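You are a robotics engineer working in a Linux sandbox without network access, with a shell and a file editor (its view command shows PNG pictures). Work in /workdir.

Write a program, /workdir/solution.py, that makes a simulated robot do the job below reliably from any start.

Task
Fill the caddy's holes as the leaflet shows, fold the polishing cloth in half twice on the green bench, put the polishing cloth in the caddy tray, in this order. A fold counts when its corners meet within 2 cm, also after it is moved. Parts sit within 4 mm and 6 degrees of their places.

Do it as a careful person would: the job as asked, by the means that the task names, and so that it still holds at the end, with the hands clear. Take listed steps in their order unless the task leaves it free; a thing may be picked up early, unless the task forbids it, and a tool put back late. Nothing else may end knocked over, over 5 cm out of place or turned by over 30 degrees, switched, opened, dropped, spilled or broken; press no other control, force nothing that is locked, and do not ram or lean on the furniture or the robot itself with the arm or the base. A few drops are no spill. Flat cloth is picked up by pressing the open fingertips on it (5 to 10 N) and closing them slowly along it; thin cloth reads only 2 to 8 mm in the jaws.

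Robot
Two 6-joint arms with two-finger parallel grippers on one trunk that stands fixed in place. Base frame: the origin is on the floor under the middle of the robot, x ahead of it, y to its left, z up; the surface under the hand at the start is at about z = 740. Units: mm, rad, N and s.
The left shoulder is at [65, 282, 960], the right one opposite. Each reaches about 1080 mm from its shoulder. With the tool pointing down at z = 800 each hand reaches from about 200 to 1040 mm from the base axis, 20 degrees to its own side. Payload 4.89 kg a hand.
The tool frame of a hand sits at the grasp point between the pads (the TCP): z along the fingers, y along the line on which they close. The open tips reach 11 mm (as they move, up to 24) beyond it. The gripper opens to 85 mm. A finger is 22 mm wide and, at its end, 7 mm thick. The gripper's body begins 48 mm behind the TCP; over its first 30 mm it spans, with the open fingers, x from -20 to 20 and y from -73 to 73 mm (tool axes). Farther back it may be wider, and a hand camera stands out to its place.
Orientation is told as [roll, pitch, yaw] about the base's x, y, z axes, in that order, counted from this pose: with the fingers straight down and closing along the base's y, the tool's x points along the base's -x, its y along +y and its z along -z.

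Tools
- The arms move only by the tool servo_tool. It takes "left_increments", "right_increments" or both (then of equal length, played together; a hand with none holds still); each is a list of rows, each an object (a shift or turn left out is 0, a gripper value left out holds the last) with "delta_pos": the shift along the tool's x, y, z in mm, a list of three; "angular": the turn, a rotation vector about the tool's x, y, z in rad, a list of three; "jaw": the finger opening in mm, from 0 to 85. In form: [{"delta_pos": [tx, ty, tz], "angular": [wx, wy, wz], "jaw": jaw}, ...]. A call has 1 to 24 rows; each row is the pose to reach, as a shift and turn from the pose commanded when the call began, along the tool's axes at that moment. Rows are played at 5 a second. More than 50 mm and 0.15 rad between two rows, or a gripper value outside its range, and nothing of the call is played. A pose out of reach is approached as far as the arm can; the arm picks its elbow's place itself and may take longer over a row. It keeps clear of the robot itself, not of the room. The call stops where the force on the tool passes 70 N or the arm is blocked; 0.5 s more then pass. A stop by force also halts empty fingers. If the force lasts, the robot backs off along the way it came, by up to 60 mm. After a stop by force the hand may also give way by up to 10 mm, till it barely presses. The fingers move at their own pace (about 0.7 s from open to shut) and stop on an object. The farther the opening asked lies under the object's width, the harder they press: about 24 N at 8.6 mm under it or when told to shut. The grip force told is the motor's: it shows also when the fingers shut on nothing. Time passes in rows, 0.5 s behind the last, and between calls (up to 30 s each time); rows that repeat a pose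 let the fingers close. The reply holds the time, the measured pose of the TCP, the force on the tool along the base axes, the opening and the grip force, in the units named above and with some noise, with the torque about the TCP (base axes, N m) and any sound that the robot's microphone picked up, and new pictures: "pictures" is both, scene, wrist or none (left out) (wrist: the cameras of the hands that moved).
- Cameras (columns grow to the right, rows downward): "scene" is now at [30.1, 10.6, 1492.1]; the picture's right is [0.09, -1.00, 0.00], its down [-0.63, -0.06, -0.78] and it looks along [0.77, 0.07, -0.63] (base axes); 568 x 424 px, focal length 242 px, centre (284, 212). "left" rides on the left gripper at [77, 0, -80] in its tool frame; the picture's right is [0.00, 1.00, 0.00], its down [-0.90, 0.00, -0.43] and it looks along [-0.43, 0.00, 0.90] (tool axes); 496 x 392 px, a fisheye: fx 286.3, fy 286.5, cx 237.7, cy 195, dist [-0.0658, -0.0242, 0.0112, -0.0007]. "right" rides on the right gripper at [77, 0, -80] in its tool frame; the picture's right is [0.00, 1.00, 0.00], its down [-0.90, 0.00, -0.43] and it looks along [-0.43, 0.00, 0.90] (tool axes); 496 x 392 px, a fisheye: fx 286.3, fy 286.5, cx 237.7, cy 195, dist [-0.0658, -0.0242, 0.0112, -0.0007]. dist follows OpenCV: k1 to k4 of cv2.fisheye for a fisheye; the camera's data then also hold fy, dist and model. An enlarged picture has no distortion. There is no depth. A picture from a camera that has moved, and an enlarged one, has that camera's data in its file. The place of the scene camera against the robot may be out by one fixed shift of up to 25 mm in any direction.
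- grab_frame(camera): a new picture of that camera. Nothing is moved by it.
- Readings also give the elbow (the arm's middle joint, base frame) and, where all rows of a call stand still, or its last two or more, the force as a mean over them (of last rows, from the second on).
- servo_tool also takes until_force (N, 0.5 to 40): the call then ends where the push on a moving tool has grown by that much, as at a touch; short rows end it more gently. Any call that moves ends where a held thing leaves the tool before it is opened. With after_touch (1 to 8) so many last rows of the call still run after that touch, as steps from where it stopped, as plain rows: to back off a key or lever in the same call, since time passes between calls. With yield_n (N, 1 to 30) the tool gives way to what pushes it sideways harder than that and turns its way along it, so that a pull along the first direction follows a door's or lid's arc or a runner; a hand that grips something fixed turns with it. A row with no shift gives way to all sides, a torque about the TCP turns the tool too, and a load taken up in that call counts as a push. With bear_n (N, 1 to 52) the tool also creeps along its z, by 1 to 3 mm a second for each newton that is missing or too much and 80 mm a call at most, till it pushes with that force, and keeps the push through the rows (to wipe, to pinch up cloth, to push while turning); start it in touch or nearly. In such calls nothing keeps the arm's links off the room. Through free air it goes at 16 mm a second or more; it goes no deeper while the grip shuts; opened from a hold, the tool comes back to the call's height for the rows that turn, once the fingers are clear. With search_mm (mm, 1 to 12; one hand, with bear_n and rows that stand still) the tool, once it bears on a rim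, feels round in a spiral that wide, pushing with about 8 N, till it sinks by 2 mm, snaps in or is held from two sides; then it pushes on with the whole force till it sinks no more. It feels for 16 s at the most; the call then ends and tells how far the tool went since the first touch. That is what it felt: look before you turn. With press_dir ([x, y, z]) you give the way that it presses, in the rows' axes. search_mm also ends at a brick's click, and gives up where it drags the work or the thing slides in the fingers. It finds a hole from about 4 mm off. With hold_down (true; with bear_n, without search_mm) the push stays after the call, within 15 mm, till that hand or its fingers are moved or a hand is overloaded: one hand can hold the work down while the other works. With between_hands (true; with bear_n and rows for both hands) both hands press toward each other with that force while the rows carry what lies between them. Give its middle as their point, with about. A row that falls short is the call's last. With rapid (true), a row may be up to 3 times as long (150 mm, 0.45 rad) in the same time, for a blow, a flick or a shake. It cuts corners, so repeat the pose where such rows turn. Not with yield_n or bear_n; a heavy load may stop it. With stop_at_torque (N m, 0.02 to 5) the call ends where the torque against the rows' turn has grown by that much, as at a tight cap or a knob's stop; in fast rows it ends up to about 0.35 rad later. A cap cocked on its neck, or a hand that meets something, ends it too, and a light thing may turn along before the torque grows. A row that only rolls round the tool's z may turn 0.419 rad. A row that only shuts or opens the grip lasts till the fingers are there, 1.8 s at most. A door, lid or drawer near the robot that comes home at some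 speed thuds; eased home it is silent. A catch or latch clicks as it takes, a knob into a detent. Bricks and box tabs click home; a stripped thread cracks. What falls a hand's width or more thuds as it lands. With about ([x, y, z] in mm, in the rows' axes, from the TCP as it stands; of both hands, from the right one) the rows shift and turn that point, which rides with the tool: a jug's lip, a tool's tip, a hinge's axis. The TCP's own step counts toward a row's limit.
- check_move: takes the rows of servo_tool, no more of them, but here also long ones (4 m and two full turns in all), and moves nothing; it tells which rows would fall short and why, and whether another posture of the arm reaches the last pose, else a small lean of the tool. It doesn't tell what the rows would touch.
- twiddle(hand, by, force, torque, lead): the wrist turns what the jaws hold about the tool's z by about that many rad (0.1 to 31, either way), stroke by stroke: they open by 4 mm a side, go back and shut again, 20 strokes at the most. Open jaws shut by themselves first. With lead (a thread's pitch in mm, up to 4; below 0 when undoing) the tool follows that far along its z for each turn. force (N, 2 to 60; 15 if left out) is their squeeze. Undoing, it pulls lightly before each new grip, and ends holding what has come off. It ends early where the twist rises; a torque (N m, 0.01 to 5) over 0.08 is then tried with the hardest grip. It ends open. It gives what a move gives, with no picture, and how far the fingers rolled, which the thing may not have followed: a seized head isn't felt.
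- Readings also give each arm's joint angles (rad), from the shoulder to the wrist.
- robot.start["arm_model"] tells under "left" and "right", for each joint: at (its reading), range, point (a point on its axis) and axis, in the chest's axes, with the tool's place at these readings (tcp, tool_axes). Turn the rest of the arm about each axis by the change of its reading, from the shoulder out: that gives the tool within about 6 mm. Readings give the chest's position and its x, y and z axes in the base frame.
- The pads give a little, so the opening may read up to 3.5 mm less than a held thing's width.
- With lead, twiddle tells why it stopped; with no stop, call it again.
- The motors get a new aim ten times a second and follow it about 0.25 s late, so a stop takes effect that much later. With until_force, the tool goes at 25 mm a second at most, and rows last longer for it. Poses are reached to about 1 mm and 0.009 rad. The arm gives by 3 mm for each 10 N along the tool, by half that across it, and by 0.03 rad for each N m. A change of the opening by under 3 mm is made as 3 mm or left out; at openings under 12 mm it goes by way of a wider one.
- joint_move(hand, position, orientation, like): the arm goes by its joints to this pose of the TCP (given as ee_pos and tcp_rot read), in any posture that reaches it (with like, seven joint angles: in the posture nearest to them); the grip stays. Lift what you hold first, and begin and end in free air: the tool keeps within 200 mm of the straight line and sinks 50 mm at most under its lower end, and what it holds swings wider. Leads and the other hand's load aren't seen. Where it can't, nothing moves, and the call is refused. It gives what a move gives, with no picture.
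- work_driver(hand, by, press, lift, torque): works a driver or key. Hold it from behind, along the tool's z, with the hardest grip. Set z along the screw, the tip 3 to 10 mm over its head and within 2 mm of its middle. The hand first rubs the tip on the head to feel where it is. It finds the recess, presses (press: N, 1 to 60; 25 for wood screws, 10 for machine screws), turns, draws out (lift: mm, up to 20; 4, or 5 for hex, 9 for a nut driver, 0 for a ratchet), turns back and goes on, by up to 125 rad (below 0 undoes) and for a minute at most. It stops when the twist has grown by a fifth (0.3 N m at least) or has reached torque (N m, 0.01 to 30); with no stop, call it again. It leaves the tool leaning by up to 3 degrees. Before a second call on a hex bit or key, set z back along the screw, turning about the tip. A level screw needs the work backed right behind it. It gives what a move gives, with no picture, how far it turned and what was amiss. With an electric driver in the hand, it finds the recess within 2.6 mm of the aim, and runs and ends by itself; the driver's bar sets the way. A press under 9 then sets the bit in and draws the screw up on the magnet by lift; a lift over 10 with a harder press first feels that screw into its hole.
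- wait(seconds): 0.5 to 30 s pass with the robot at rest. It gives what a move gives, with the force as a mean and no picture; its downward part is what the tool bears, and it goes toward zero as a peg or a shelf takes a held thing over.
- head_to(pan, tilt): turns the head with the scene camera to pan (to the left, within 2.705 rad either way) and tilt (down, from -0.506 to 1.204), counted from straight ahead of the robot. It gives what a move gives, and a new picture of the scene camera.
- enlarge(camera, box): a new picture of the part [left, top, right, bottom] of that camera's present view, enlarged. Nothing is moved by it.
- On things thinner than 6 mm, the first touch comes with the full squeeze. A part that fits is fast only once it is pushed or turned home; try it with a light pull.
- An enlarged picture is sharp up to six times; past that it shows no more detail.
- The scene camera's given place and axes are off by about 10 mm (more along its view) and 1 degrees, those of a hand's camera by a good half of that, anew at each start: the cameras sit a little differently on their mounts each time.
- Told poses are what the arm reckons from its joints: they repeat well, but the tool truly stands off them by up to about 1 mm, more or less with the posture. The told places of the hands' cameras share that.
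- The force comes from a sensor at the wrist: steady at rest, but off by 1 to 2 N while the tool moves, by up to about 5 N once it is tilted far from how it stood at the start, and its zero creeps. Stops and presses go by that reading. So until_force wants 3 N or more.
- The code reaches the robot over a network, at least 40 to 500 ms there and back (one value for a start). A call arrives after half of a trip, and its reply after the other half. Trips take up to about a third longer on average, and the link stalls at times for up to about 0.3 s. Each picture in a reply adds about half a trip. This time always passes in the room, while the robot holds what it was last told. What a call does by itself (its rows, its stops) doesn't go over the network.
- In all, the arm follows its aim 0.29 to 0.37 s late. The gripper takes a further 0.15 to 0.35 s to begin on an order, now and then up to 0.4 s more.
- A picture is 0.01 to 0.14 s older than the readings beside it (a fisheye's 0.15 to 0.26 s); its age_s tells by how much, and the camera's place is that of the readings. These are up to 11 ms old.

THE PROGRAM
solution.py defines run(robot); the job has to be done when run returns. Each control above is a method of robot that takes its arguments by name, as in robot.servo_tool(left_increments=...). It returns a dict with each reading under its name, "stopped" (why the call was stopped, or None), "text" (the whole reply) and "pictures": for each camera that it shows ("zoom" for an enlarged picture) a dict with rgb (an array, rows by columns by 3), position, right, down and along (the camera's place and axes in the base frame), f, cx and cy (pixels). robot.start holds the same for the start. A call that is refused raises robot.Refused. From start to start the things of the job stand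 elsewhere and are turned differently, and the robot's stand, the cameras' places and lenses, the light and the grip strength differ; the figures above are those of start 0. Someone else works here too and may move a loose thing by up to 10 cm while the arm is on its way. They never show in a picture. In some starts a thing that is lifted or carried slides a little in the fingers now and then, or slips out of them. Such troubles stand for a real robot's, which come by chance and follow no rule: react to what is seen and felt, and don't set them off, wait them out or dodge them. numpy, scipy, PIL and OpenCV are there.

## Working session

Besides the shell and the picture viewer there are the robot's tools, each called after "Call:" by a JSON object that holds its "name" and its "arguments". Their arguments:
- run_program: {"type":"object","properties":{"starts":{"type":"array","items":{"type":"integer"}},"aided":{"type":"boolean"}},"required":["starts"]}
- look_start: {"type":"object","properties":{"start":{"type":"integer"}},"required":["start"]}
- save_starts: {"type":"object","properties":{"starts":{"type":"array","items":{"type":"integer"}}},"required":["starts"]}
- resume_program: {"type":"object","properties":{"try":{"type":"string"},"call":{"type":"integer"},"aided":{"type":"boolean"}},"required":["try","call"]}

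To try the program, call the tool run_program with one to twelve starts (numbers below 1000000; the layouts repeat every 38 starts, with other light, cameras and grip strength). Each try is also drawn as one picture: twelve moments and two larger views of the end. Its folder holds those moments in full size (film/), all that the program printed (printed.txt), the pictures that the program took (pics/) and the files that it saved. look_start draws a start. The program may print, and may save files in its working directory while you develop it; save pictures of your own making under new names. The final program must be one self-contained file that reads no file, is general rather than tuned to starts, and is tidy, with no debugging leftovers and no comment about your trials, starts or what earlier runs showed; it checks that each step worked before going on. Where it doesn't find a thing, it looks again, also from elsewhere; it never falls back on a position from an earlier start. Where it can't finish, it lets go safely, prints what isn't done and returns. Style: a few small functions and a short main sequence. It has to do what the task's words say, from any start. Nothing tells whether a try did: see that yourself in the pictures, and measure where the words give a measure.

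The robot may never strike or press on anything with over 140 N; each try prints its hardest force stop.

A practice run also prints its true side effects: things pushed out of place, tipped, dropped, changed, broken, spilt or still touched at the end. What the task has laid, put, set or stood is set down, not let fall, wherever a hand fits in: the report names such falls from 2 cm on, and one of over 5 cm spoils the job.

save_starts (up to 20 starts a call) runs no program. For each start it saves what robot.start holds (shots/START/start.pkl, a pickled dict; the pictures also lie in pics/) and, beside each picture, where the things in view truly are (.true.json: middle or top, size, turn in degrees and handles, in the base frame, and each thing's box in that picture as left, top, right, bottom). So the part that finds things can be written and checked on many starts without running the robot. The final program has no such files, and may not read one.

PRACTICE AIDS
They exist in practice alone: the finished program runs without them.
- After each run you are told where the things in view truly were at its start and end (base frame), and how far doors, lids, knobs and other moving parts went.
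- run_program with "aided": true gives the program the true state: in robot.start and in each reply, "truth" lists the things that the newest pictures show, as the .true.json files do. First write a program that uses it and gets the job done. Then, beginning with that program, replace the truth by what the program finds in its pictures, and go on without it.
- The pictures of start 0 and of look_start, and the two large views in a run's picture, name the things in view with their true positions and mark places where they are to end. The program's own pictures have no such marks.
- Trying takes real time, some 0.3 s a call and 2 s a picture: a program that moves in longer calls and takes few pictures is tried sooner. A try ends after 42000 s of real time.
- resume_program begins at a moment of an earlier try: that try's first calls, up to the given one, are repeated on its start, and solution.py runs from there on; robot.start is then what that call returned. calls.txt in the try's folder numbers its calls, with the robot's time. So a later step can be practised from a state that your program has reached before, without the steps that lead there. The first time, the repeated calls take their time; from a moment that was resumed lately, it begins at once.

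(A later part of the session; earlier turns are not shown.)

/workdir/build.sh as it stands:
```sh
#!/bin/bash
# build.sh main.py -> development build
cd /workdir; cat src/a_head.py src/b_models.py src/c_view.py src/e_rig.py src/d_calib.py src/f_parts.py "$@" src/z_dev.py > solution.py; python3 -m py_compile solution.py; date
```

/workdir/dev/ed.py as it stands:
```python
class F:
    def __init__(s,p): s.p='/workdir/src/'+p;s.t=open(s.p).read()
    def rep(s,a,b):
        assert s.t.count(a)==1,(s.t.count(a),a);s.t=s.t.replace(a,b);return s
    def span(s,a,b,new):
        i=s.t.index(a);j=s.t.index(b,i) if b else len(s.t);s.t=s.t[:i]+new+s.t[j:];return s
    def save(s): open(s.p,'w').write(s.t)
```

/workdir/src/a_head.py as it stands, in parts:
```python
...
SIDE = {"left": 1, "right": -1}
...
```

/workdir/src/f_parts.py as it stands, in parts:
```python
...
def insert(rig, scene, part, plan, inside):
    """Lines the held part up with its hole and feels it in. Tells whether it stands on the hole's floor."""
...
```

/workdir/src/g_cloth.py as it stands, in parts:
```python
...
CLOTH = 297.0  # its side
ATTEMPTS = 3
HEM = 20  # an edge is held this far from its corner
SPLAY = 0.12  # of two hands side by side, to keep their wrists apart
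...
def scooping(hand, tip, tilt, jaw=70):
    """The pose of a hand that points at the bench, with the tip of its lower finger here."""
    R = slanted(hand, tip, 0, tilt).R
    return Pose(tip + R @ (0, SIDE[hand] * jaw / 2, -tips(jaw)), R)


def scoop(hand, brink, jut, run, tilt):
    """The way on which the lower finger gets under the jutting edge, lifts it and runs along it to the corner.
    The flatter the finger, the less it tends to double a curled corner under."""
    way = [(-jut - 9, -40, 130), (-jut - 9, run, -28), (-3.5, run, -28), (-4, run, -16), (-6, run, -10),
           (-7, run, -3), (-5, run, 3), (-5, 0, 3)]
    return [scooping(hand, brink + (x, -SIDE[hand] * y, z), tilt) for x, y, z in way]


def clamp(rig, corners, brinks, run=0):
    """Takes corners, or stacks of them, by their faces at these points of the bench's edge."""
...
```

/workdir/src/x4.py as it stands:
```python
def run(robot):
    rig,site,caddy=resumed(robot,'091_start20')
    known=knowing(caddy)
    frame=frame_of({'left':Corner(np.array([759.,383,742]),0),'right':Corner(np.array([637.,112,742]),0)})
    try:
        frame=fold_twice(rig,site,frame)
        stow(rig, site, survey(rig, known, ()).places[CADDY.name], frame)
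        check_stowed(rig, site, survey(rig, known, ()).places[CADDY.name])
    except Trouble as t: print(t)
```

```bash
cd /workdir; cat src/d_calib.py src/f_parts.py
```

```text
# ---------------------------------------------------------------- the hand cameras' mounts

def landmarks(view):
    """Small marks on and near the bench: their places, lines of sight and descriptors."""
    centre, cells, cell = view.cast(view.eye + 600 * view.axes[2] - 350 * UP, BENCH), 410, 0.8
    clear = np.zeros(view.rgb.shape[:2], np.uint8)  # of the lens's rim and of the fingers
    clear[8:235, 40:-50] = clear[235:360, 175:325] = 1
    gray = cv2.cvtColor(view.plan(centre, cells, cell), cv2.COLOR_RGB2GRAY)
    sift = cv2.SIFT_create(nfeatures=1500, contrastThreshold=0.008, enable_precise_upscale=True)
    found = {k.pt: k.size for k in sift.detect(gray, view.plan(centre, cells, cell, clear))}
    marks, looks = sift.compute(gray, [cv2.KeyPoint(*at, size, 0) for at, size in found.items() if size < 14])
    places = np.array([centre + xyz((np.array(k.pt[::-1]) - cells) * cell) for k in marks])
    return places, unit((places - view.eye) @ view.axes.T), looks


def same_marks(a, b):
    """The lines of sight of those landmarks that two pictures share."""
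    unlike = (a[2] ** 2).sum(1)[:, None] + (b[2] ** 2).sum(1) - 2 * a[2] @ b[2].T
    unlike[norm(a[0][:, None] - b[0], axis=2) > 40] = 1e9
    partner = unlike.argmin(1)
    first, second = np.partition(unlike, 1, axis=1)[:, :2].T
    sure = (first < 0.55 * second) & (first < 250 ** 2)
    sure &= unlike.argmin(0)[partner] == np.arange(len(partner))
    return zip(a[1][sure], b[1][partner[sure]])


def fit_mounts(shots):
    """The mounts that make the shots (hand, picture) agree, and how many marks then do."""
    marks = [landmarks(View(picture)) for _, picture in shots]
    pairs = [(i, j, *rays) for i, j in itertools.combinations(range(len(shots)), 2)
             for rays in same_marks(marks[i], marks[j])]
    i, j, rays_i, rays_j = map(np.array, zip(*pairs))

    def gaps(mounts):
        """How far the two sights of each mark pass each other, and their parallax at the bench."""
        views = [View(picture, mounts.reshape(2, 6)[HANDS.index(hand)]) for hand, picture in shots]
        eyes, axes = np.array([v.eye for v in views]), np.array([v.axes for v in views])
        a, b = np.einsum("ni,nij->nj", rays_i, axes[i]), np.einsum("ni,nij->nj", rays_j, axes[j])
        gap = (eyes[i] + a * (BENCH - eyes[i, 2:]) / a[:, 2:]
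               - eyes[j] - b * (BENCH - eyes[j, 2:]) / b[:, 2:])
        across = unit(np.cross(a, eyes[j] - eyes[i]) * (1, 1, 0))
        return (gap * across).sum(1), np.cross(gap, across)[:, 2]

    usual, mounts = np.tile([5, 5, 5, 0.01, 0.01, 0.01], 2), np.zeros(12)
    for scale, flat in ((4, 0), (1.5, 0), (0.6, 1)):
        def misfit(m):
            return np.r_[(np.array(gaps(m)).T * (1, flat)).ravel(), 0.3 * m / usual]
        mounts = least_squares(misfit, mounts, loss="cauchy", f_scale=scale, x_scale=usual).x
    return dict(zip(HANDS, mounts.reshape(2, 6))), int((np.abs(gaps(mounts)[0]) < 1).sum())


def calibrate(rig):
    """Finds how the hand cameras really sit, from views of the bench out of several poses."""
    for aside in (0, 50):
        shots = []
        for x, y, z, yaw, pitch in ((720, 230, 1130, 0, 0), (740, 260, 960, 1.4, 0), (780, 230, 940, 0, 0.35),
                                    (740, 200, 960, -1.4, 0), (640, 230, 930, 0, -0.35)):
            rig.move({hand: [tool((x - aside, side * (y + aside), z), side * yaw, pitch)]
                      for hand, side in SIDE.items()}, jaw=85)
            shots += [(hand, view.picture) for hand, view in zip(HANDS, rig.views(HANDS))]
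        rig.mounts, agreeing = fit_mounts(shots)
        if agreeing > 300:
            return
    raise Trouble("the hand cameras' pictures do not agree")


# ---------------------------------------------------------------- surveying the bench

MAP, MAP_CELLS, MAP_CELL = np.array([800.0, 0.0, BENCH]), 140, 5.0
MAP_POINTS = MAP + np.dstack([*np.mgrid[-MAP_CELLS:MAP_CELLS + 1, -MAP_CELLS:MAP_CELLS + 1],
                              np.zeros((2 * MAP_CELLS + 1,) * 2)]) * MAP_CELL
LOOKOUTS = ((720, 220, 1200), (800, 150, 1060), (760, 430, 1100), (600, 160, 1080))
FOUND = 0.62  # the least fit of a thing that is really there

Scene = namedtuple("Scene", "places bare cloth")


def colours(plan, least=0.32):
    """Masks of the bare bench and of yellow. The bench's own colour is the reference for both."""
    red, green, blue = np.moveaxis(np.log(cv2.GaussianBlur(plan, None, 0.7) + np.float32(8)), 2, 0)
    lit = plan.max(2) > 45
    greenness, yellowness = green - red, green - blue
    bench = lit & (greenness > np.percentile(greenness[lit], 92) - 0.12)
    greenness, yellowness = (c - np.median(c[bench]) for c in (greenness, yellowness))
    return lit & (greenness > -0.17) & (np.abs(yellowness) < 0.2), lit & (yellowness > least) & (greenness < -0.2)


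def tidy(mask, size):
    """The mask without gaps and specks under this size."""
    kernel = np.ones((size, size), np.uint8)
    closed = cv2.morphologyEx(mask.astype(np.uint8), cv2.MORPH_CLOSE, kernel)
    return cv2.morphologyEx(closed, cv2.MORPH_OPEN, kernel)


def hole(part, caddy):
    return Pose(caddy.at((part.hole, RACK, FLOOR)), caddy.R)


def fallen_stances(part, tilts=(90,), floor=0.0):
    """The ways in which a part may lie with these tilts in degrees, with its middle over the origin."""
    middle = max(points[:, 2].max() for points, _ in part.shape) / 2 * UP
    turns = [turn(np.radians(tilt), axis) for tilt in tilts for axis in ((0, 1, 0), (1, 0, 0))[:2 if part.period else 1]]
    return [Pose(xyz(-R @ middle, floor - foot(part.shape, Pose(BENCH * UP, R))), R) for R in turns]


def find(views, thing, last):
    """A thing's pose on the bench, or None. It is first sought where it was last seen."""
    def attempts():
        if last is not None and foot(thing.shape, last) < 2:
            yield best_fit(refine(view, thing, last, (3, 1.5)) for view in views)
        yield best_fit(search(view, thing, view.eye + (150, 0, 0), 260) for view in views)
        if thing is not CADDY:
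            yield best_fit(search(view, thing, view.eye + (150, 0, 0), 260, fallen_stances(thing))
                           for view in views)

    fit, pose = next((attempt for attempt in attempts() if attempt[0] > FOUND), (0, None))
    if pose and fit < 0.92 and thing.period == np.pi:  # a block looks much alike on each of its faces
        middle = pose.at(thing.shape[0][0].mean(0))
        pose = best_fit(search(view, thing, middle, 0, [STANDING, *fallen_stances(thing)]) for view in views)[1]
    return pose


def locate(views, part, caddy, last):
    """A part's pose in its hole or on the bench, or None. If it was felt to go in, a poorer sight will do."""
    place = hole(part, caddy)
    showing = [(np.maximum(points, (-np.inf, -np.inf, RIM - FLOOR)), colour) for points, colour in part.shape]
    fit, pose = best_fit(match(view, showing, place, 12, 1.5, ground) for view in views for ground in (WOOD, GREEN))
    fit *= norm(pose.p - place.p) < 7
    if fit > 0.45 and last is not None and norm(last.p - place.p) < 15:
        return place
    pose = find(views, part, last)
    return place if fit > 0.58 and (pose is None or norm(pose.p - place.p) < 15) else pose


def find_on_caddy(views, part, caddy):
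    """The pose of a part that has fallen onto the caddy, or None."""
    stances = fallen_stances(part, (0, 20, 40, 65, 90, 120, 150, 180)[:5 if part.period else 8], FLOOR)
    nearest = sorted(views, key=lambda view: norm((view.eye - caddy.p)[:2]))[:3]
    fit, pose = best_fit(search(view, part, caddy.p, 130, stances) for view in nearest)
    return pose if fit > 0.55 else None


def survey(rig, known, wanted):
    """Looks over the bench, from further places if need be, till the caddy and the wanted parts are found."""
    places, seen = {}, []
    for x, y, z in LOOKOUTS:
        rig.move({hand: [tool((x, side * y, z))] for hand, side in SIDE.items()}, jaw=85)
        seen += (views := rig.views(HANDS))
        if not (caddy := places.get(CADDY.name) or find(views, CADDY, known.get(CADDY.name))):
            continue
        places[CADDY.name] = caddy
        for part in PARTS:
            if pose := (places.get(part.name) or locate(views, part, caddy, known.get(part.name))
                        or (x, y, z) == LOOKOUTS[-1] and find_on_caddy(seen, part, caddy)):
                places[part.name] = pose
        if all(part.name in places for part in wanted):
            known.update(places)
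            bare, yellow = np.any([colours(view.plan(MAP, MAP_CELLS, MAP_CELL)) for view in seen], 0)
            return Scene(places, tidy(bare, 3), tidy(yellow & ~bare, 3))
    raise Trouble("not found: " + ", ".join(t.name for t in (CADDY, *wanted) if t.name not in places))


def is_seated(scene, part):
    return norm(scene.places[part.name].p - hole(part, scene.places[CADDY.name]).p) < 1


# ---------------------------------------------------------------- planning a part's move

Grasp = namedtuple("Grasp", "pose width cost")  # the pose is the hand's, in the part's frame
Plan = namedtuple("Plan", "cost hand grasp source target")


def skin(thing):
    """Points all over a thing."""
    if thing is CADDY:
        return np.array([(x, y, RIM) for x in range(-110, 111, 10) for y in range(-150, 151, 10)
                         if abs(x) > 100 or not -145 < y < 65])
    rims = [np.split(points, 2) if np.ptp(points[:, 2]) else (points, np.roll(points, 1, 0))
            for points, _ in thing.shape]
    return np.vstack([np.linspace(a, b, 4)[:, ::len(a) // 12 or 1].reshape(-1, 3) for a, b in rims])


def obstacles(scene, but=None):
    """Points on the cloth, the caddy and the parts."""
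    heap = MAP_POINTS[::3, ::3][scene.cloth[::3, ::3] > 0] + 30 * UP
    if but is not None:
        heap = heap[norm(heap - scene.places[but.name].p, axis=1) > 60]
    return np.vstack([heap] + [scene.places[thing.name].at(skin(thing)) for thing in (CADDY, *PARTS)
                               if thing is not but and thing.name in scene.places])


def grasps(part, pose):
    """Ways to hold a part: leaning helps the reach, and lets a fallen part be stood up."""
    sides = [(0, part.width)] + ([(np.pi / 2, 36)] if part.period else [])
    leans = (0, 4, 10, 20, 30, 40) if upright(pose) else (20, 35, 45, 60, 75, 90, 120, 140)
    for (yaw, width), lean in itertools.product(sides, np.union1d(leans, np.negative(leans))):
        for back in (0,) if upright(pose) else (0, 8, 17):
            hand = tool((0, 0, part.grip * (1 if upright(pose) else 0.75)), yaw, np.radians(lean))
            yield Grasp(Pose(hand.at((0, 0, -back)), hand.R), width, abs(lean) / 4 + back / 2)


def best_stance(hand, part, pose, grasp, jaw, points):
    """Of a part's like-looking poses, the one at which this grasp suits the arm best: (cost, pose)."""
    options, floor = [(np.inf, pose)], BENCH + foot(part.shape, pose)
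    for angle in np.arange(0, 2 * np.pi, part.period or (np.pi / 12 if upright(pose) else np.pi)):
        stance = Pose(pose.p, pose.R @ turn(angle))
        held = joined(stance, grasp.pose)
        if held.R[2, 2] < -0.45 and abs(held.R[2, 1]) < 0.1 and reaches(hand, held.shifted(70 * UP)):
            centres, radii = body(hand, held, jaw)
            gap = min(clearance(hand, held, jaw, points), 4 * ((centres[:, 2] - radii).min() - floor))
            options.append((2 * twist(hand, held) ** 2 + max(14 - gap, 0) + 20 * max(1 - gap, 0), stance))
    return min(options, key=lambda option: option[0])


def relay_spot(scene, part):
    """A bare place that both hands reach, where a part can be stood and taken up afresh."""
    own = norm(MAP_POINTS - scene.places[part.name].p, axis=2) < 45
    room = cv2.distanceTransform(scene.bare | own, cv2.DIST_L2, 5) * MAP_CELL
    far = np.hypot(MAP_POINTS[..., 0] - 60, np.abs(MAP_POINTS[..., 1]) + 420)
    merit = np.minimum(room, 85) - 0.5 * np.maximum(far - 870, 0) - 0.02 * np.abs(far - 800)
    return MAP_POINTS[np.unravel_index(merit.argmax(), merit.shape)]


def plan_move(scene, part, target, into_hole):
    """The cheapest way for either hand to take the part to the target."""
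    points, source, plans = obstacles(scene, part), scene.places[part.name], []
    for hand, grasp in itertools.product(HANDS, grasps(part, source)):
        if into_hole and (grasp.width != part.width or grasp.cost > 5):
            continue
        take, start = best_stance(hand, part, source, grasp, min(grasp.width + 24, 85), points)
        put, end = best_stance(hand, part, target, grasp, grasp.width + 10, points) if take < np.inf else (0, None)
        plans.append(Plan(take + put + grasp.cost, hand, grasp, start, end))
    return min(plans, key=lambda plan: plan.cost, default=Plan(np.inf, *[None] * 4))


def plan_relay(scene, part):
    """The best way to stand the part on a bare place or, if it has fallen awkwardly, to lay it there."""
    stances = [STANDING] + ([] if upright(scene.places[part.name]) else fallen_stances(part))
    plans = [plan_move(scene, part, target, False) for target in placings(part, relay_spot(scene, part), stances, 45)]
    plan = min(plans, key=lambda plan: plan.cost + (0 if plan.target and upright(plan.target) else 60))
    if plan.cost == np.inf:
        raise Trouble(f"the {part.name} is out of reach")
    return plan


# ---------------------------------------------------------------- moving a part

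def highest(hand, pose, z):
    """The pose raised towards z, as far as the arm reaches."""
    while pose.p[2] < z and reaches(hand, pose.shifted(5 * UP)):
        pose = pose.shifted(5 * UP)
    return pose


def sight(rig, hand, part, pose):
    """The part's pose from close by."""
    fit, pose = refine(rig.view(hand), part, pose, (3, 1))
    if fit < 0.45:
        raise Trouble(f"the {part.name} is not where it was")
    return pose


def pick(rig, part, plan):
    """Closes the hand on the part and gives the part's pose in the hand's frame."""
    hand, grasp = plan.hand, plan.grasp
    approach(rig, {hand: highest(hand, joined(plan.source, grasp.pose), BENCH + 155)})
    pose = sight(rig, hand, part, plan.source)
    rig.move({hand: [joined(pose, grasp.pose).shifted(65 * UP)]}, jaw=min(grasp.width + 24, 85))
    pose = sight(rig, hand, part, pose)
    held = joined(pose, grasp.pose)
    if rig.move({hand: [held.shifted(60 * UP), held]}, 10, until_force=6):
        raise Trouble(f"the hand met something on its way down to the {part.name}")
    view = rig.view(hand)
    if view.eye[2] > pose.at(skin(part))[:, 2].max() + 25:
        fit, closer = refine(view, part, pose, (1.5, 0.6))
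        LOG('closer',fit,closer.p-pose.p)
        pose = closer if fit > 0.45 else pose
        rig.move({hand: [joined(pose, grasp.pose)]})
    rig.jaws([hand], [grasp.width + 8, grasp.width + 3, grasp.width - 2, grasp.width - 12])
    if abs(rig.width(hand) + 1 - grasp.width) > 4:
        raise Trouble(f"the {part.name} is not in the jaws")
    inside = relative(rig.pose(hand), pose)
    squared = turn(-heading((inside.R @ grasp.pose.R)[:, 0])) if part.period else np.eye(3)
    return Pose(inside.p * (1, 0, 1), squared @ inside.R)  # the jaws centre it and square it up


def holding(target, inside):
    """The hand's pose that puts a held part at the target."""
    R = target.R @ inside.R.T
    return Pose(target.p - R @ inside.p, R)


def carry(rig, scene, part, plan, inside, goal):
    """Takes the held part over to the goal, no higher than what is in the way requires."""
    hand, points = plan.hand, obstacles(scene, part)
    start, end = rig.pose(hand), holding(goal, inside)
    way = np.linspace(start.p, end.p, 30)
    near = norm(points[:, None, :2] - way[:, :2], axis=2).min(1)
    top = max(points[near < 60, 2].max(initial=BENCH), points[near < 115, 2].max(initial=BENCH) - 60)
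    z = max(top + part.grip + 16, end.p[2])
    over = [highest(hand, pose, z) for pose in (start, end)]
    rig.move({hand: [over[0]]}, 20)
    rig.move({hand: [over[1], end]}, 35)
    if abs(rig.width(hand) + 1 - plan.grasp.width) > 4:
        raise Trouble(f"the {part.name} has slipped from the jaws")


def let_go(rig, hand, width):
    rig.jaws([hand], [width + 3, min(width + 12, 85)])
    rig.move({hand: [highest(hand, rig.pose(hand), BENCH + 165)]}, 25)


def lower(rig, hand, part, seat):
    """Lowers the held part gently towards its seat. If it then rests on the rim, gives the side on which it does.
    Only the block is rubbed about to find its hole: a round part would tip in the jaws."""
    rig.move({hand: [seat.shifted(z * UP) for z in (31, 30)]}, 10)
    rig.move({hand: [seat.shifted(29 * UP)] * 6})
    free = rig.wrench(hand)
    rig.move({hand: [seat.shifted(-4 * UP)]}, 2, until_force=4)
    LOG('depth',rig.pose(hand).p-seat.p)
    rubbing = {"search_mm": 4} if part.period and rig.pose(hand).p[2] > seat.p[2] + 19 else {}
    rig.rows({hand: [{}] * 14}, bear_n=6, press_dir=(-UP @ seat.R).tolist(), **rubbing)
    LOG('searched',rig.pose(hand).p-seat.p)
    if rig.pose(hand).p[2] < seat.p[2] + 12:  # it may have slid in the jaws
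        return None
    force, moment = rig.wrench(hand) - free
    return unit(xyz(np.cross(UP, moment) + (BENCH + RIM - rig.pose(hand).p[2]) * force))


def insert(rig, scene, part, plan, inside):
    """Lines the held part up with its hole and feels it in. Tells whether it stands on the hole's floor."""
    hand, caddy = plan.hand, scene.places[CADDY.name]
    fit, closer = refine(rig.view(hand), CADDY, caddy, (1.2, 0.7))
    LOG('caddy fit',fit,closer.p,np.degrees(heading(closer.R[:,0])))
    if fit < 0.2:
        return False
    seat = holding(joined(closer if fit > 0.45 else caddy, relative(caddy, plan.target)), inside)
    for _ in range(3 if part.period else 8):
        if (side := lower(rig, hand, part, seat)) is None:
            return True
        seat = seat.shifted(-1.5 * side)
        rig.rise([hand], seat.p[2] + 36 - rig.pose(hand).p[2], 10)
    return False


def move_part(rig, scene, part):
    """Puts the part in its hole. If no hand can do that in one go, or the part is askew, it is stood on the
    bench in between. Gives its new pose."""
    plan = plan_move(scene, part, hole(part, scene.places[CADDY.name]), True)
    direct = plan.cost < 60 and upright(plan.source) and foot(part.shape, plan.source) < 2
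    plan = plan if direct else plan_relay(scene, part)
    LOG('plan',part.name,direct,plan.cost,plan.hand,plan.grasp.cost,plan.source.p,plan.target.p)
    inside, hand, target = pick(rig, part, plan), plan.hand, plan.target
    carry(rig, scene, part, plan, inside, target.shifted((36 if direct else 14) * UP))
    if direct and not insert(rig, scene, part, plan, inside):
        direct, target = False, plan.source
        carry(rig, scene, part, plan, inside, target.shifted(14 * UP))
    if not direct:
        rig.move({hand: [holding(target.shifted(-10 * UP), inside)]}, 2, until_force=4)
    let_go(rig, hand, plan.grasp.width)
    return target


def withdraw(rig):
    """Sets down whatever the hands hold and lifts them clear."""
    for hand in HANDS:
        if rig.holds(hand):
            here = rig.pose(hand)
            rig.move({hand: [Pose(xyz(here.p, BENCH + 20), here.R)]}, 4, until_force=4)
        let_go(rig, hand, min(rig.width(hand) + 3, 82))


def fill_caddy(rig, known):
    for _ in range(6 * len(PARTS)):
        scene = survey(rig, known, PARTS)
        left = [part for part in PARTS if not is_seated(scene, part)]
        if not left:
            return scene
        try:
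            known[left[0].name] = move_part(rig, scene, left[0])
        except Trouble as trouble:
            print(f"Trying again: {trouble}")
            withdraw(rig)
    raise Trouble(f"the {left[0].name} is not in its hole")
```

```bash
cd /workdir; ./build.sh src/g_cloth.py src/x_base.py src/x4.py; ls runs | tail -5; cat lg.sh; cat dev/story.py
```

```text
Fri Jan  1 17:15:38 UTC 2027
091_start66
091_start71
092_start20
093_start54
094_start20
#!/bin/bash
# lg.sh run_start from to : compact log
awk -v a=$2 -v b=$3 '/^  #/{n=substr($1,2)+0} n>=a&&n<=b' /workdir/runs/$1/log.txt | grep -v -e 'TRUE [^p]' -e 'TRUE polishing caddy' -e enlar -e grab_ -e "'pictures'" -e ENTER -e EXIT | sed -E 's/      TRUE polishing cloth/   T/; s/servo t=[0-9.]+\/[0-9]+ //; s/([0-9]{2,})\.[0-9]+/\1/g; s/, /,/g; s/np.float64//g; /until|bear/!s/ F\[[^]]*\]//g; s/\[ *-?[01] +-?[01] +(-?[0-9]+)\]/a\1/g; s/ g[0-9]+//g; s/\]\] .*/]]/; s/\],\[/ | /g; s/\[\[|\]\]//g' | cut -c1-170 | uniq
# story.py RUN [starts]: the cloth's story in few words
import sys,glob,re,ast,numpy as np
def pairs(C):
    C=np.array(C,float);d=lambda i,j:np.linalg.norm(C[i]-C[j]);p=lambda i,j:np.linalg.norm((C[i]-C[j])[:2])
    m=max(d(i,j) for i in range(4) for j in range(i))
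    if m<70: return f'<{m:.0f}>'
    a=min([((0,1),(2,3)),((1,2),(0,3))],key=lambda q:d(*q[0])+d(*q[1]))
    a=sorted(a,key=lambda q:-C[q[0]][1])
    return '<'+' '.join(f'{d(i,j):.0f}' for i,j in a)+'>'
for f in sorted(glob.glob(f'/workdir/runs/{sys.argv[1]}_start*/log.txt'),key=lambda f:int(f.split('start')[1].split('/')[0])):
    st=f.split('start')[1].split('/')[0]
    if sys.argv[2:] and st not in sys.argv[2:]: continue
    style="t";out=[];C=None;n=0;free=0;wait=0
    for l in open(f):
        if m:=re.match(r'  #(\d+) ',l): n=int(m[1])
        if 'TRUE polishing cloth' in l: C=ast.literal_eval(l[l.index('[['):l.index(']]')+2])
        if l.startswith('SITE'): out.append(f'\n   SITE#{n}({l.split()[1][:3]},{float(l.split()[2]):.0f})')
        if l.startswith('SHEET'): out.append('s'+l.split()[1].lstrip('0'))
        w=l.split()
        if l.startswith('ENTER pinch_up'): style=w[3][0]
        if "'bear_n': 7" in l:
            h=re.search(r' ([LR])\d+ \[([^\]]*)\]',l);P=np.array(h[2].split(),float);wd=float(re.search(r' w([\d.]+)',l)[1])
            d=np.linalg.norm(np.array(C)[:,:2]-P[:2],axis=1) if C else np.array([99])
            out.append((h[1] if style=='h' else h[1].lower())+(str(d.argmin()) if d.min()<(60 if style=='h' else 24) else '?')+('x' if wd<0.25 else f'w{wd:.0f}' if wd>2.4 else ''))
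        if l.startswith('NEAT'): out.append('n({:.0f},{:.0f},{:.0f})'.format(*map(float,w[1:])))
        if l.startswith('FRONT'): out.append('c')
        if l.startswith('SPAN'): out.append('sp'+w[1][:3])
        if l.startswith('ENTER lay_by_one'): out.append('one')
        if l.startswith('ENTER fold'): out.append(f'F#{n}')
        if l.startswith('EXIT') and w[1] in('fold','stow','slide_out'): out.append({'fo':'fold','se':'fold2','st':'stow','sl':'slide'}[w[1][:2]]+(pairs(C) if C else ''))
        if l.startswith('OBLONG'): ob='ob('+','.join(x[1:] if x[0]=='0' else x for x in (w[1],w[2],w[4]))+')'
        if 'neatly folded' in l: out.append(ob)

        if l.startswith('STOWED'): out.append(f'STOWED#{n}:'+l.split()[1][:3])
        if l.startswith(('PRINT','CRASH','REFUSED')): out.append(f'[#{n} '+l.strip().replace('PRINT ','').replace('Trying again: ','')[:42]+']')
        if 'out of reach,' in l: out.append(f'(reach#{n})')
        if 'thud' in l: out.append(f'(thud#{n})')
    print(st+':',*out)
```

Call:
{"name": "resume_program", "arguments": {"try": "091_start20", "call": 332, "aided": true}}

```text
start 20: the program ran to its end; ended at 944 s after 25 calls; force stops 0; side effects: none; picture: runs/095_start20/film.png
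truly, at the start (base frame, mm): polishing caddy middle [799.0, -206.0, 754.0], turned 52.0 degrees; shellac bottle middle [908.0, 217.0, 798.0], turned -162.0 degrees; oil dropper middle [1005.0, 275.0, 791.0], turned 15.0 degrees; beeswax jar middle [920.0, 126.0, 767.0], turned -31.0 degrees; cork block middle [813.0, 424.0, 762.0], turned 0.0 degrees; polishing cloth middle [670.0, 174.0, 755.0], its own corners [[632.0, 269.0, 741.0], [715.0, 208.0, 742.0], [642.0, 58.0, 741.0], [657.0, 91.0, 755.0]], 22% lying open; green bench top [928.0, -20.0, 740.0], turned -90.0 degrees; caddy tray top [830.0, -230.0, 746.0], turned 52.0 degrees
truly, at the end (base frame, mm): polishing caddy middle [798.0, -205.0, 754.0], turned 52.0 degrees; shellac bottle middle [664.0, -202.0, 804.0], turned 153.0 degrees; oil dropper middle [694.0, -163.0, 797.0], turned -116.0 degrees; beeswax jar middle [727.0, -120.0, 773.0], turned -4.0 degrees; cork block middle [763.0, -72.0, 768.0], turned 52.0 degrees; polishing cloth middle [695.0, 212.0, 743.0], its own corners [[567.0, 355.0, 752.0], [588.0, 72.0, 741.0], [849.0, 89.0, 744.0], [724.0, 322.0, 743.0]], 80% lying open; green bench top [928.0, -20.0, 740.0], turned -90.0 degrees; caddy tray top [829.0, -229.0, 746.0], turned 52.0 degrees
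real 81
```

```bash
cd /workdir; ./lg.sh 095_start20 0 100; ls runs/095_start20; cat dev/pick.py
```

```text
   T 767,380,755 | 638,119,741 | 909,33,743 | 891,291,742
  #1 wait t=903/1 {'seconds': 0.5}
  #2 L18 [786 309 874] a0 w59 R18 [708 139 875] a0 w59 
CLOSE [759.  382] (768,382) d55 off[  2. 153.]
CLOSE [637.  112] (639,119) d6 off[  1. 284.]
FREE [  3.7 148   2. ] [  -1.5 -141    2. ]
NEAT 290 0 6.04
  #4 L6 [790 311 784] a-12 w59 R6 [710 142 783] a-13 w59 
  #5 L9 [790 311 760] a-13 F[0.2 0.6 -0.6] w59 R9 [710 142 760] a-13 F[0.3 0.5 0.3] w59 {'until_force': 4} stopped in row 9 (right hand): touch
   T 767,382,753 | 638,119,741 | 909,33,743 | 891,291,742
  #6 L8 [790 311 759] a-13 F[1.4 0.6 5.0] w60 R8 [710 142 760] a-13 F[-0.8 0.0 3.7] w60 {'bear_n': 5}
  #7 L24 [627 301 759] a11 F[1.3 0.7 3.1] w60 R24 [624 115 759] a11 F[1.1 0.9 3.7] w60 {'bear_n': 5}
   T 578,356,753 | 590,72,741 | 853,86,744 | 732,321,743
  #8 L1 [620 301 759] a12 F[1.3 0.3 3.8] w60 R1 [620 114 760] a12 F[1.7 0.5 4.8] w60 {'bear_n': 5}
   T 568,356,751 | 589,72,741 | 849,89,744 | 725,321,743
  #9 L4 [619 301 867] a12 w59 R4 [619 114 866] a12 w59 
   T 567,355,752 | 588,72,741 | 849,89,744 | 724,322,743
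CLOSE [571.  352] (569,355) d36 off[  2. 158.]
CLOSE [571.   62] (575,71) d6 off[ 13. 274.]
JUT 578 578 579
  #11 check t=None/64  left hand would fall short: row 2,3,4,5,6,7,8 (row 2: joint 4 at its end (1 is at the shoulder); short by 161 mm and 0.0 rad; another posture of th
  #12 check t=None/64  left hand would fall short: row 2 (row 2: joint 4 at its end (1 is at the shoulder); short by 59 mm and 0.0 rad; another posture of the arm reaches
  #13 check t=None/65  every row is in reach
TILT 1.1
  #14 L22 [599 327 880] [ 20  -1 -22] w70 R22 [592 84 882] [-29   0  43] w70  left hand out of reach,approached as far as the arm can: row 8 (row 8: the arm would meet th
  #15 L15 [599 327 879] [ 21  -1 -23] w70  left hand out of reach,approached as far as the arm can: row 1 (row 1: the arm would meet the other arm; short by 8.0 mm and 0.
  #16 L24 [599 327 878] [ 21  -1 -23] w70  left hand out of reach,approached as far as the arm can: row 1 (row 1: the arm would meet the other arm; short by 3.0 mm and 0.
  #17 L24 [599 327 878] [ 21  -1 -23] w70  left hand out of reach,approached as far as the arm can: row 1 (row 1: the arm would meet the other arm; short by 4.0 mm and 0.
  #18 L13 [595 328 879] [ 21  -1 -23] w70  left hand out of reach,approached as far as the arm can: row 2 (row 2: the arm would meet the other arm; short by 3.0 mm and 0.
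  #20 R14 [592 84 880] [-29   0  44] w70  right hand out of reach,approached as far as the arm can: row 1 (row 1: the arm would meet the other arm; short by 10 mm and 0.0
  #21 R24 [592 84 880] [-29   0  44] w70  right hand out of reach,approached as far as the arm can: row 1 (row 1: the arm would meet the other arm; short by 4.0 mm and 0.
  #22 R24 [592 84 880] [-29   0  44] w70  right hand out of reach,approached as far as the arm can: row 1 (row 1: the arm would meet the other arm; short by 3.0 mm and 0.
  #23 R14 [553 51 886] [-29   0  44] w70 
REFUSED servo_tool row 1 steps farther than a row can; nothing moved
PRINT the robot refused: row 1 steps farther than a row can; nothing moved
calls.txt
film
film.png
log.txt
my_0003_01c.jpg
my_0003_02c.jpg
my_0010_03c.jpg
my_0010_04c.jpg
my_0019t.jpg
my_0024t.jpg
pics
printed.txt
solution.py
# pick.py run cols height start:lo-hi ... : montage of my pictures whose call numbers lie in the ranges
import sys,glob,cv2,numpy as np,os
run,cols,H=sys.argv[1],int(sys.argv[2]),int(sys.argv[3]);W=H*4//3;rows=[]
for a in sys.argv[4:]:
    s,r=a.split(':');lo,hi=map(int,r.split('-'));ims=[]
    for f in sorted(glob.glob(f'/workdir/runs/{run}_start{s}/my_*{os.environ.get("K","")}.jpg')):
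        n=int(f.split('my_')[1][:4])
        if lo<=n<=hi:
            im=cv2.resize(cv2.imread(f),(W,H),interpolation=cv2.INTER_AREA);cv2.putText(im,f'{s}#{n}',(3,14),0,0.5,(255,255,255),1);ims.append(im)
    if not os.environ.get('PACK'): ims+=[np.zeros((H,W,3),np.uint8)]*(-len(ims)%cols)
    rows+=ims
rows+=[np.zeros((H,W,3),np.uint8)]*(-len(rows)%cols)
cv2.imwrite('/workdir/view/a.png',np.vstack([np.hstack(rows[i:i+cols]) for i in range(0,len(rows),cols)]))
```

```bash
cd /workdir; grep -E '#1[1-5] ' runs/095_start20/log.txt | cut -c1-500; echo; awk '/^def slanted/,/^def release/' runs/091_start20/solution.py; cat src/x6.py; ./lg.sh 094_start20 0 100 | head -60
```

```text
  #11 check t=None/64  left hand would fall short: row 2, 3, 4, 5, 6, 7, 8 (row 2: joint 4 at its end (1 is at the shoulder); short by 161.0 mm and 0.0 rad; another posture of the arm reaches the last pose)
  #12 check t=None/64  left hand would fall short: row 2 (row 2: joint 4 at its end (1 is at the shoulder); short by 59.0 mm and 0.0 rad; another posture of the arm reaches the last pose)
  #13 check t=None/65  every row is in reach
  #14 servo t=931.0/67 L22 [599.7 327.4 880.2] [ 20  -1 -22] F[0.4 -0.2 0.3] w70.0 g0 R22 [592.7 84.1 882.0] [-29   0  43] F[-1.7 2.1 0.2] w70.0 g0  left hand out of reach, approached as far as the arm can: row 8 (row 8: the arm would meet the other arm; short by 5.0 mm and 0.105 rad)
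  #15 servo t=932.0/68 L15 [599.5 327.3 879.2] [ 21  -1 -23] F[0.2 0.3 0.2] w70.0 g0  left hand out of reach, approached as far as the arm can: row 1 (row 1: the arm would meet the other arm; short by 8.0 mm and 0.087 rad)

def slanted(hand, tip, angle, tilt):
    """A hand's pose with the fingers closing along the heading angle, and tilted to point that way."""
    R = turn(angle) @ turn(-tilt, (0, 1, 0)) @ tool(UP, -SIDE[hand] * np.pi / 2, -SPLAY).R
    return Pose(tip - R @ TIP, R)


def scooping(hand, tip, tilt, jaw=70):
    """The pose of a hand that points at the bench, with the tip of its lower finger here."""
    R = slanted(hand, tip, 0, tilt).R
    return Pose(tip + R @ (0, SIDE[hand] * jaw / 2, -tips(jaw)), R)


def scoop(hand, brink, jut, run, tilt):
    """The way on which the lower finger gets under the jutting edge, lifts it and runs along it to the corner.
    Met from below, a curled corner would be doubled under."""
    way = [(-jut - 9, -40, 130), (-jut - 9, run, -28), (-3.5, run, -28), (-4, run, -16), (-6, run, -10),
           (-7, run, -3), (-5, run, 3), (-5, 0, 3)]
    return [scooping(hand, brink + (x, -SIDE[hand] * y, z), tilt) for x, y, z in way]


def clamp(rig, corners, brinks, runs):
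    """Takes corners, or stacks of them, by their faces at these points of the bench's edge."""
    for tilt in np.arange(0.9, 0.45, -0.05):
        routes = {hand: scoop(hand, brink, brink[0] - corners[hand].p[0], run, tilt)
                  for (hand, brink), run in zip(brinks.items(), runs)}
        if rig.can_move(routes):
            break
    LOG('TILT',tilt)
    rig.move({hand: route[:1] for hand, route in routes.items()}, 35, jaw=70)
    for hand, route in routes.items():
        rig.move({hand: route[1:2]}, 35, jaw=70)
        rig.move({hand: route[2:]}, 4, jaw=70)
        TIPS(rig, hand)
    rig.rows({hand: [row(rig.pose(hand), scooping(hand, brink + (-5, 0, 3), tilt, jaw), max(jaw - 3.5, 0))
                     for jaw in np.linspace(70, 0, 21)] for hand, brink in brinks.items()})
    rig.jaws(corners, [0] * 3)
    [TIPS(rig, hand) for hand in corners]
    for hand, corner in corners.items():
        if not rig.holds(hand):
            raise Trouble("the fingers have missed the cloth")
        rig.grips[hand] = relative(rig.pose(hand), corner)


def release(rig, hands, way=(0, 0, -50)):
def run(robot):
    rig,site,caddy=resumed(robot,'091_start20')
    frame=frame_of({'left':Corner(np.array([759.,383,742]),0),'right':Corner(np.array([637.,112,742]),0)})
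    slide_edge_out(rig,site,frame,CLOTH,13);rig.move({'left':[parked('left')]})
    hand='right';brink=np.array([578.5,74,740])
    for tilt,way in ((0.9,((-3.5,60,-28),(-3.5,60,-20),(-6,60,-14),(-16,60,-8),(-20,60,-2),(-5,60,-6),(-5,60,3),(-5,0,3))),
                     (1.4,((-3.5,60,-28),(-4,60,-16),(-6,60,-10),(-7,60,-3),(-5,60,3),(-5,0,3))),
                     (1.4,((-3.5,60,-28),(-3.5,60,-17),(-16,60,-8),(-20,60,2),(-5,60,-2),(-5,60,3),(-5,0,3)))):
        at=lambda x,y,z,j=70:scooping(hand,brink+(x,y,z),tilt,j)
        rig.move({hand:[at(-35,-40,130),at(-35,60,-28)]},35,jaw=70)
        rig.move({hand:[at(*way[0])]},8,jaw=70);TIPS(rig,hand);a=own()[1]
        rig.move({hand:[at(*w) for w in way[1:-1]]},4,jaw=70);TIPS(rig,hand);b=own()[1]
        rig.move({hand:[at(*way[-1])]},4,jaw=70);TIPS(rig,hand)
        _b.print(tilt,a,b,own()[1])
        rig.move({hand:[at(-35,0,-8)]},6,jaw=70)
   T 767,380,755 | 638,119,741 | 909,33,743 | 891,291,742
  #1 wait t=903/1 {'seconds': 0.5}
  #2 L18 [786 310 874] a0 w59 R18 [709 140 874] a0 w59 
CLOSE [759.  382] (768,382) d54 off[  2. 153.]
CLOSE [637.  112] (639,119) d8 off[  1. 284.]
FREE [  3.7 148   2. ] [  -1.2 -141    2. ]
NEAT 289 0 7.71
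  #4 L6 [800 306 784] a-12 w59 R6 [721 137 784] a-13 w59 
  #5 L9 [800 306 759] a-13 F[0.6 0.8 -0.3] w60 R9 [720 137 760] a-12 F[-0.2 -0.2 1.7] w59 {'until_force': 4}
   T 768,382,753 | 638,119,741 | 909,33,743 | 891,291,742
  #6 L8 [800 306 759] a-13 F[1.3 1.0 4.5] w60 R8 [720 137 760] a-12 F[-0.5 -0.6 5.8] w60 {'bear_n': 5}
   T 768,382,754 | 638,119,741 | 909,33,743 | 891,291,742
  #7 L24 [637 303 759] a8 F[1.0 0.3 5.4] w60 R24 [622 118 760] a8 F[1.3 0.9 5.0] w60 {'bear_n': 5}
   T 580,361,754 | 576,75,721 | 837,77,744 | 731,318,743
  #8 L10 [631 301 759] a12 F[-0.7 1.4 3.9] w60 R10 [630 114 760] a12 F[-1.5 0.1 5.4] w60 {'bear_n': 5}
   T 566,356,751 | 576,66,727 | 843,95,743 | 717,323,742
  #9 L4 [631 302 866] a12 w59 R4 [630 113 867] a12 w59 
   T 562,356,750 | 576,66,726 | 843,94,743 | 717,323,742
CLOSE [571.  352] (562,355) d17 off[  1. 159.]
CLOSE [571.   62] (570,67) d0 off[  6. 275.]
JUT 578 578 579
  #11 L8 [540 520 1120] a0 w59 
  #12 R24 [552 132 749] [-52  -4  96] w70 
  #13 R4 [583 131 749] [-52  -4  96] w70 
  #15 R17 [581 132 781] [-52  -4  95] w70 
   T 561,356,750 | 574,70,739 | 843,95,743 | 717,323,742
   T 561,356,750 | 574,70,740 | 843,95,743 | 717,323,742
  #17 R16 [583 71 780] [-52  -4  96] w70 
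   T 560,356,749 | 571,65,753 | 843,95,743 | 717,323,742
  #19 R6 [552 72 769] [-52  -4  96] w70 
   T 560,356,749 | 576,65,726 | 843,94,743 | 717,323,742
  #20 R11 [532 132 748] [-80  -1  96] w70 
  #21 R5 [565 131 749] [-80  -1  97] w70 
  #23 R10 [563 131 779] [-80  -1  97] w70 
   T 559,356,748 | 570,69,735 | 843,94,743 | 717,323,742
  #25 R15 [563 72 781] [-80  -1  97] w70 
   T 559,356,749 | 560,64,748 | 843,94,743 | 717,323,742
   T 559,355,749 | 560,64,748 | 843,94,743 | 717,323,742
  #27 R6 [532 72 768] [-80  -1  96] w70 
   T 559,356,749 | 576,64,725 | 843,94,743 | 717,323,742
  #28 R11 [533 132 748] [-81  -1  96] w70 
   T 559,355,749 | 576,64,725 | 843,94,743 | 717,323,742
  #29 R4 [564 131 749] [-80  -1  97] w70 
  #31 R16 [562 131 780] [-81  -1  97] w70 
   T 559,356,748 | 570,67,738 | 843,94,743 | 717,323,742
   T 559,356,748 | 571,67,738 | 843,94,743 | 717,323,742
  #33 R15 [563 72 779] [-80  -1  97] w70 
   T 559,356,748 | 559,63,747 | 843,94,743 | 717,323,742
  #35 R6 [533 72 769] [-80  -1  97] w70 
   T 559,356,749 | 575,64,725 | 843,94,743 | 717,323,742
```

```bash
cd /workdir; cat dev/scoops.py; python3 dev/scoops.py 091 | head -70; ./lg.sh 093_start54 0 100 | grep -E 'CLOSE|JUT|TILT|PRINT|T ' | head -30; diff <(awk '/^def slide\(/,/^def slide_out/' runs/094_start20/solution.py) <(awk '/^def slide\(/,/^def slide_out/' src/g_cloth.py)
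```

```text
import sys,glob,re,ast,numpy as np
for f in sorted(glob.glob('/workdir/runs/*_start*/log.txt')):
    run=f.split('/')[3]
    if run[:3]<sys.argv[1] or run[:3]=='088': continue
    T=None;T0=None;n=0;H={}
    for l in open(f):
        if m:=re.match(r'  #(\d+) ',l):
            n=int(m[1])
            for h,p,w in re.findall(r' ([LR])\d+ \[([^\]]*)\] \[[^\]]*\] F\[[^\]]*\] w(\S+)',l): H[h]=np.array(p.split(),float),w
        if m:=re.match(r'      TRUE polishing cloth (\[\[.*\]\])',l): T=np.array(ast.literal_eval(m[1]),float)
        if l.startswith('ENTER clamp'): T0=T;H={}
        if l.startswith('EXIT clamp') and T0 is not None and len(H)==2:
            o=[]
            for h,s in (('L',1),('R',-1)):
                p=H[h][0]
                for k in np.where(np.linalg.norm((T-p)[:,:2],axis=1)<60)[0]:
                    o.append(f'{h} z0={T0[k,2]-741:.0f} dy{s*(T[k,1]-T0[k,1]):.0f} at({T[k,0]-p[0]:.0f},{s*(T[k,1]-p[1]):.0f},{T[k,2]-741:.0f})')
            print(run[:3]+run[9:],n,'open ' if abs(H['L'][0][1]-H['R'][0][1])>200 else 'strip',' | '.join(o));T0=None
09120 355 open  L z0=11 dy1 at(11,11,8) | R z0=0 dy4 at(24,2,-1)
09120 398 strip L z0=-1 dy-4 at(17,-14,6) | L z0=-4 dy5 at(12,16,12)
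09121 199 open  L z0=-4 dy-1 at(10,6,9) | R z0=-2 dy-1 at(9,9,9)
09121 242 strip L z0=-5 dy-3 at(1,4,17) | L z0=-3 dy-5 at(1,-3,18)
09131 202 open  L z0=-3 dy-2 at(8,6,10) | R z0=-2 dy-2 at(10,7,9)
09131 245 strip L z0=-1 dy5 at(6,11,15) | L z0=3 dy0 at(1,-0,19)
09144 230 open  L z0=4 dy-1 at(10,6,9) | R z0=-13 dy-1 at(8,7,11)
09144 273 strip L z0=3 dy-3 at(2,3,19) | L z0=2 dy1 at(6,4,14)
09151 251 open  L z0=-11 dy1 at(11,9,21) | R z0=0 dy-1 at(13,6,18)
09151 294 strip L z0=-7 dy0 at(6,11,14) | L z0=-11 dy-1 at(7,10,12)
09154 228 open  L z0=0 dy0 at(12,8,8) | R z0=-7 dy3 at(8,11,9)
09154 271 strip L z0=-9 dy4 at(4,14,15) | L z0=-12 dy7 at(7,15,12)
09166 173 open  L z0=-3 dy-2 at(9,5,10) | R z0=-7 dy-0 at(10,6,8)
09166 216 strip L z0=-5 dy4 at(7,11,13) | L z0=1 dy0 at(5,5,15)
09171 502 open  L z0=4 dy1 at(12,7,8) | R z0=6 dy-1 at(10,6,8)
09171 545 strip L z0=-12 dy23 at(13,28,-13) | L z0=-2 dy21 at(11,20,8)
09171 661 open  L z0=-3 dy0 at(10,7,9) | R z0=-9 dy6 at(14,13,7)
09220 24 open  L z0=9 dy-1 at(5,9,15) | R z0=-14 dy-5 at(22,2,-1)
09220 67 strip L z0=0 dy-7 at(12,-8,12) | L z0=-3 dy0 at(5,10,16)
   T 694,250,741 | 788,184,743 | 724,36,751 | 709,41,741
1,3c1,3
< def slide(rig, frame, way, spots):
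<     """Presses open fingertips on these spots of the cloth's frame, and takes the frame through the way's poses."""
<     yaw = -heading(way[-1].R[:, 0] @ frame.R) / 2
---
> def slide(rig, frame, goal, spots):
>     """Presses open fingertips on these spots of the cloth's frame, and turns and slides the frame to the goal."""
>     yaw = -heading(goal.R[:, 0] @ frame.R) / 2
12,13c12,13
<     way = [Pose(xyz(stop.p, frame.p[2]), stop.R) for stop in way]
<     rig.move({hand: [joined(stop, relative(frame, rig.pose(hand))) for stop in way] for hand in spots}, 7, bear_n=5)
---
>     goal = Pose(xyz(goal.p, frame.p[2]), goal.R)
>     rig.move({hand: [joined(goal, relative(frame, rig.pose(hand)))] for hand in spots}, 7, bear_n=5)
18,19c18,19
<     """Slides the cloth till the edge along the frame's y juts out over the bench's front; farther at first, so that
<     a corner that is stubbed on the way falls free. Gives that edge, as if it did not droop, and the front."""
---
>     """Slides the cloth till the edge along the frame's y juts out over the bench's front.
>     Gives that edge, as if it did not droop, and the front."""
24c24
<     slide(rig, frame_of(edge), [goal.shifted((overhang - 42, 0, 0)), goal], {hand: (66, y, 0) for hand, y in aparts.items()})
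---
>     slide(rig, frame_of(edge), goal, {hand: (55, y, 0) for hand, y in aparts.items()})
28d27
<         corner_in(view, site, corner.at((6, 0, 0)), 22)
29a29,30
>         if corner_in(view, site, corner.at((6, 0, 0)), 22).p[0] > fronts[-1] - 3.5:
>             raise Trouble("a corner of the cloth has been stubbed")
```

```bash
cd /workdir; python3 - <<'E'
import sys;sys.path.insert(0,'dev')
from ed import F
f=F('g_cloth.py')
f.span("def scoop(hand","def clamp(",'''def scoop(hand, brink, jut, run, tilt):
    """The way on which the lower finger gets under the jutting edge, lifts it and runs along it to the corner.
    The flatter the finger, the less it tends to double a curled corner under."""
    way = [(-jut - 9, -40, 130), (-jut - 9, run, -28), (-3.5, run, -28), (-4, run, -16), (-6, run, -10),
           (-7, run, -3), (-5, run, 3), (-5, 0, 3)]
    tilts = [0.5] + [tilt] * 7  # while they turn, tilted hands would meet
    return [scooping(hand, brink + (x, -SIDE[hand] * y, z), tilt) for (x, y, z), tilt in zip(way, tilts)]


''')
f.rep("> fronts[-1] - 3.5:","> fronts[-1] - 3.5 + STUB:")
f.rep("ATTEMPTS = 3","ATTEMPTS = 3\nSTUB = 0")
f.save()
E
./build.sh src/g_cloth.py src/x_base.py src/x4.py
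```

```text
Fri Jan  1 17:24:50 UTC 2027
```

Call:
{"name": "resume_program", "arguments": {"try": "091_start20", "call": 332, "aided": true}}

```text
start 20: the program ran to its end; ended at 927 s after 10 calls; force stops 0; side effects: none; picture: runs/096_start20/film.png
truly, at the start (base frame, mm): polishing caddy middle [799.0, -206.0, 754.0], turned 52.0 degrees; shellac bottle middle [908.0, 217.0, 798.0], turned -162.0 degrees; oil dropper middle [1005.0, 275.0, 791.0], turned 15.0 degrees; beeswax jar middle [920.0, 126.0, 767.0], turned -31.0 degrees; cork block middle [813.0, 424.0, 762.0], turned 0.0 degrees; polishing cloth middle [670.0, 174.0, 755.0], its own corners [[632.0, 269.0, 741.0], [715.0, 208.0, 742.0], [642.0, 58.0, 741.0], [657.0, 91.0, 755.0]], 22% lying open; green bench top [928.0, -20.0, 740.0], turned -90.0 degrees; caddy tray top [830.0, -230.0, 746.0], turned 52.0 degrees
truly, at the end (base frame, mm): polishing caddy middle [798.0, -205.0, 754.0], turned 52.0 degrees; shellac bottle middle [664.0, -202.0, 804.0], turned 153.0 degrees; oil dropper middle [694.0, -163.0, 797.0], turned -116.0 degrees; beeswax jar middle [727.0, -120.0, 773.0], turned -4.0 degrees; cork block middle [763.0, -72.0, 768.0], turned 52.0 degrees; polishing cloth middle [695.0, 211.0, 743.0], its own corners [[567.0, 353.0, 752.0], [588.0, 72.0, 741.0], [849.0, 88.0, 744.0], [724.0, 321.0, 743.0]], 80% lying open; green bench top [928.0, -20.0, 740.0], turned -90.0 degrees; caddy tray top [829.0, -229.0, 746.0], turned 52.0 degrees
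real 53
```

```bash
cd /workdir; tail -4 runs/096_start20/log.txt | cut -c1-200; sed -i 's/^STUB = 0/STUB = 5/' src/g_cloth.py; ./build.sh src/g_cloth.py src/x_base.py src/x4.py
```

```text
  #10 servo t=926.6/53 L1 [620.4 300.6 867.4] [ 0  0 13] F[0.4 0.6 -0.8] w59.8 g0 R1 [619.8 113.5 866.9] [ 0  0 12] F[-0.2 0.0 -1.1] w59.8 g0 {'pictures': 'wrist'}
CLOSE [571.  352.7] (569,354) d35 off[  2. 158.]
CLOSE [571.   62.8] (576,70) d7 off[ 13. 274.]
PRINT a corner of the cloth has been stubbed
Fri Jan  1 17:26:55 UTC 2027
```

Call:
{"name": "resume_program", "arguments": {"try": "091_start20", "call": 332, "aided": true}}

```text
start 20: the program ran to its end; ended at 1177 s after 117 calls; force stops 0; side effects: none; picture: runs/097_start20/film.png
truly, at the start (base frame, mm): polishing caddy middle [799.0, -206.0, 754.0], turned 52.0 degrees; shellac bottle middle [908.0, 217.0, 798.0], turned -162.0 degrees; oil dropper middle [1005.0, 275.0, 791.0], turned 15.0 degrees; beeswax jar middle [920.0, 126.0, 767.0], turned -31.0 degrees; cork block middle [813.0, 424.0, 762.0], turned 0.0 degrees; polishing cloth middle [670.0, 174.0, 755.0], its own corners [[632.0, 269.0, 741.0], [715.0, 208.0, 742.0], [642.0, 58.0, 741.0], [657.0, 91.0, 755.0]], 22% lying open; green bench top [928.0, -20.0, 740.0], turned -90.0 degrees; caddy tray top [830.0, -230.0, 746.0], turned 52.0 degrees
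truly, at the end (base frame, mm): polishing caddy middle [798.0, -205.0, 754.0], turned 52.0 degrees; shellac bottle middle [664.0, -202.0, 804.0], turned 153.0 degrees; oil dropper middle [694.0, -163.0, 797.0], turned -116.0 degrees; beeswax jar middle [727.0, -120.0, 773.0], turned -4.0 degrees; cork block middle [763.0, -72.0, 768.0], turned 52.0 degrees; polishing cloth middle [830.0, -232.0, 749.0], its own corners [[733.0, -243.0, 747.0], [738.0, -243.0, 752.0], [732.0, -243.0, 748.0], [737.0, -249.0, 749.0]], 27% lying open; green bench top [928.0, -20.0, 740.0], turned -90.0 degrees; caddy tray top [829.0, -229.0, 746.0], turned 52.0 degrees
real 916
```

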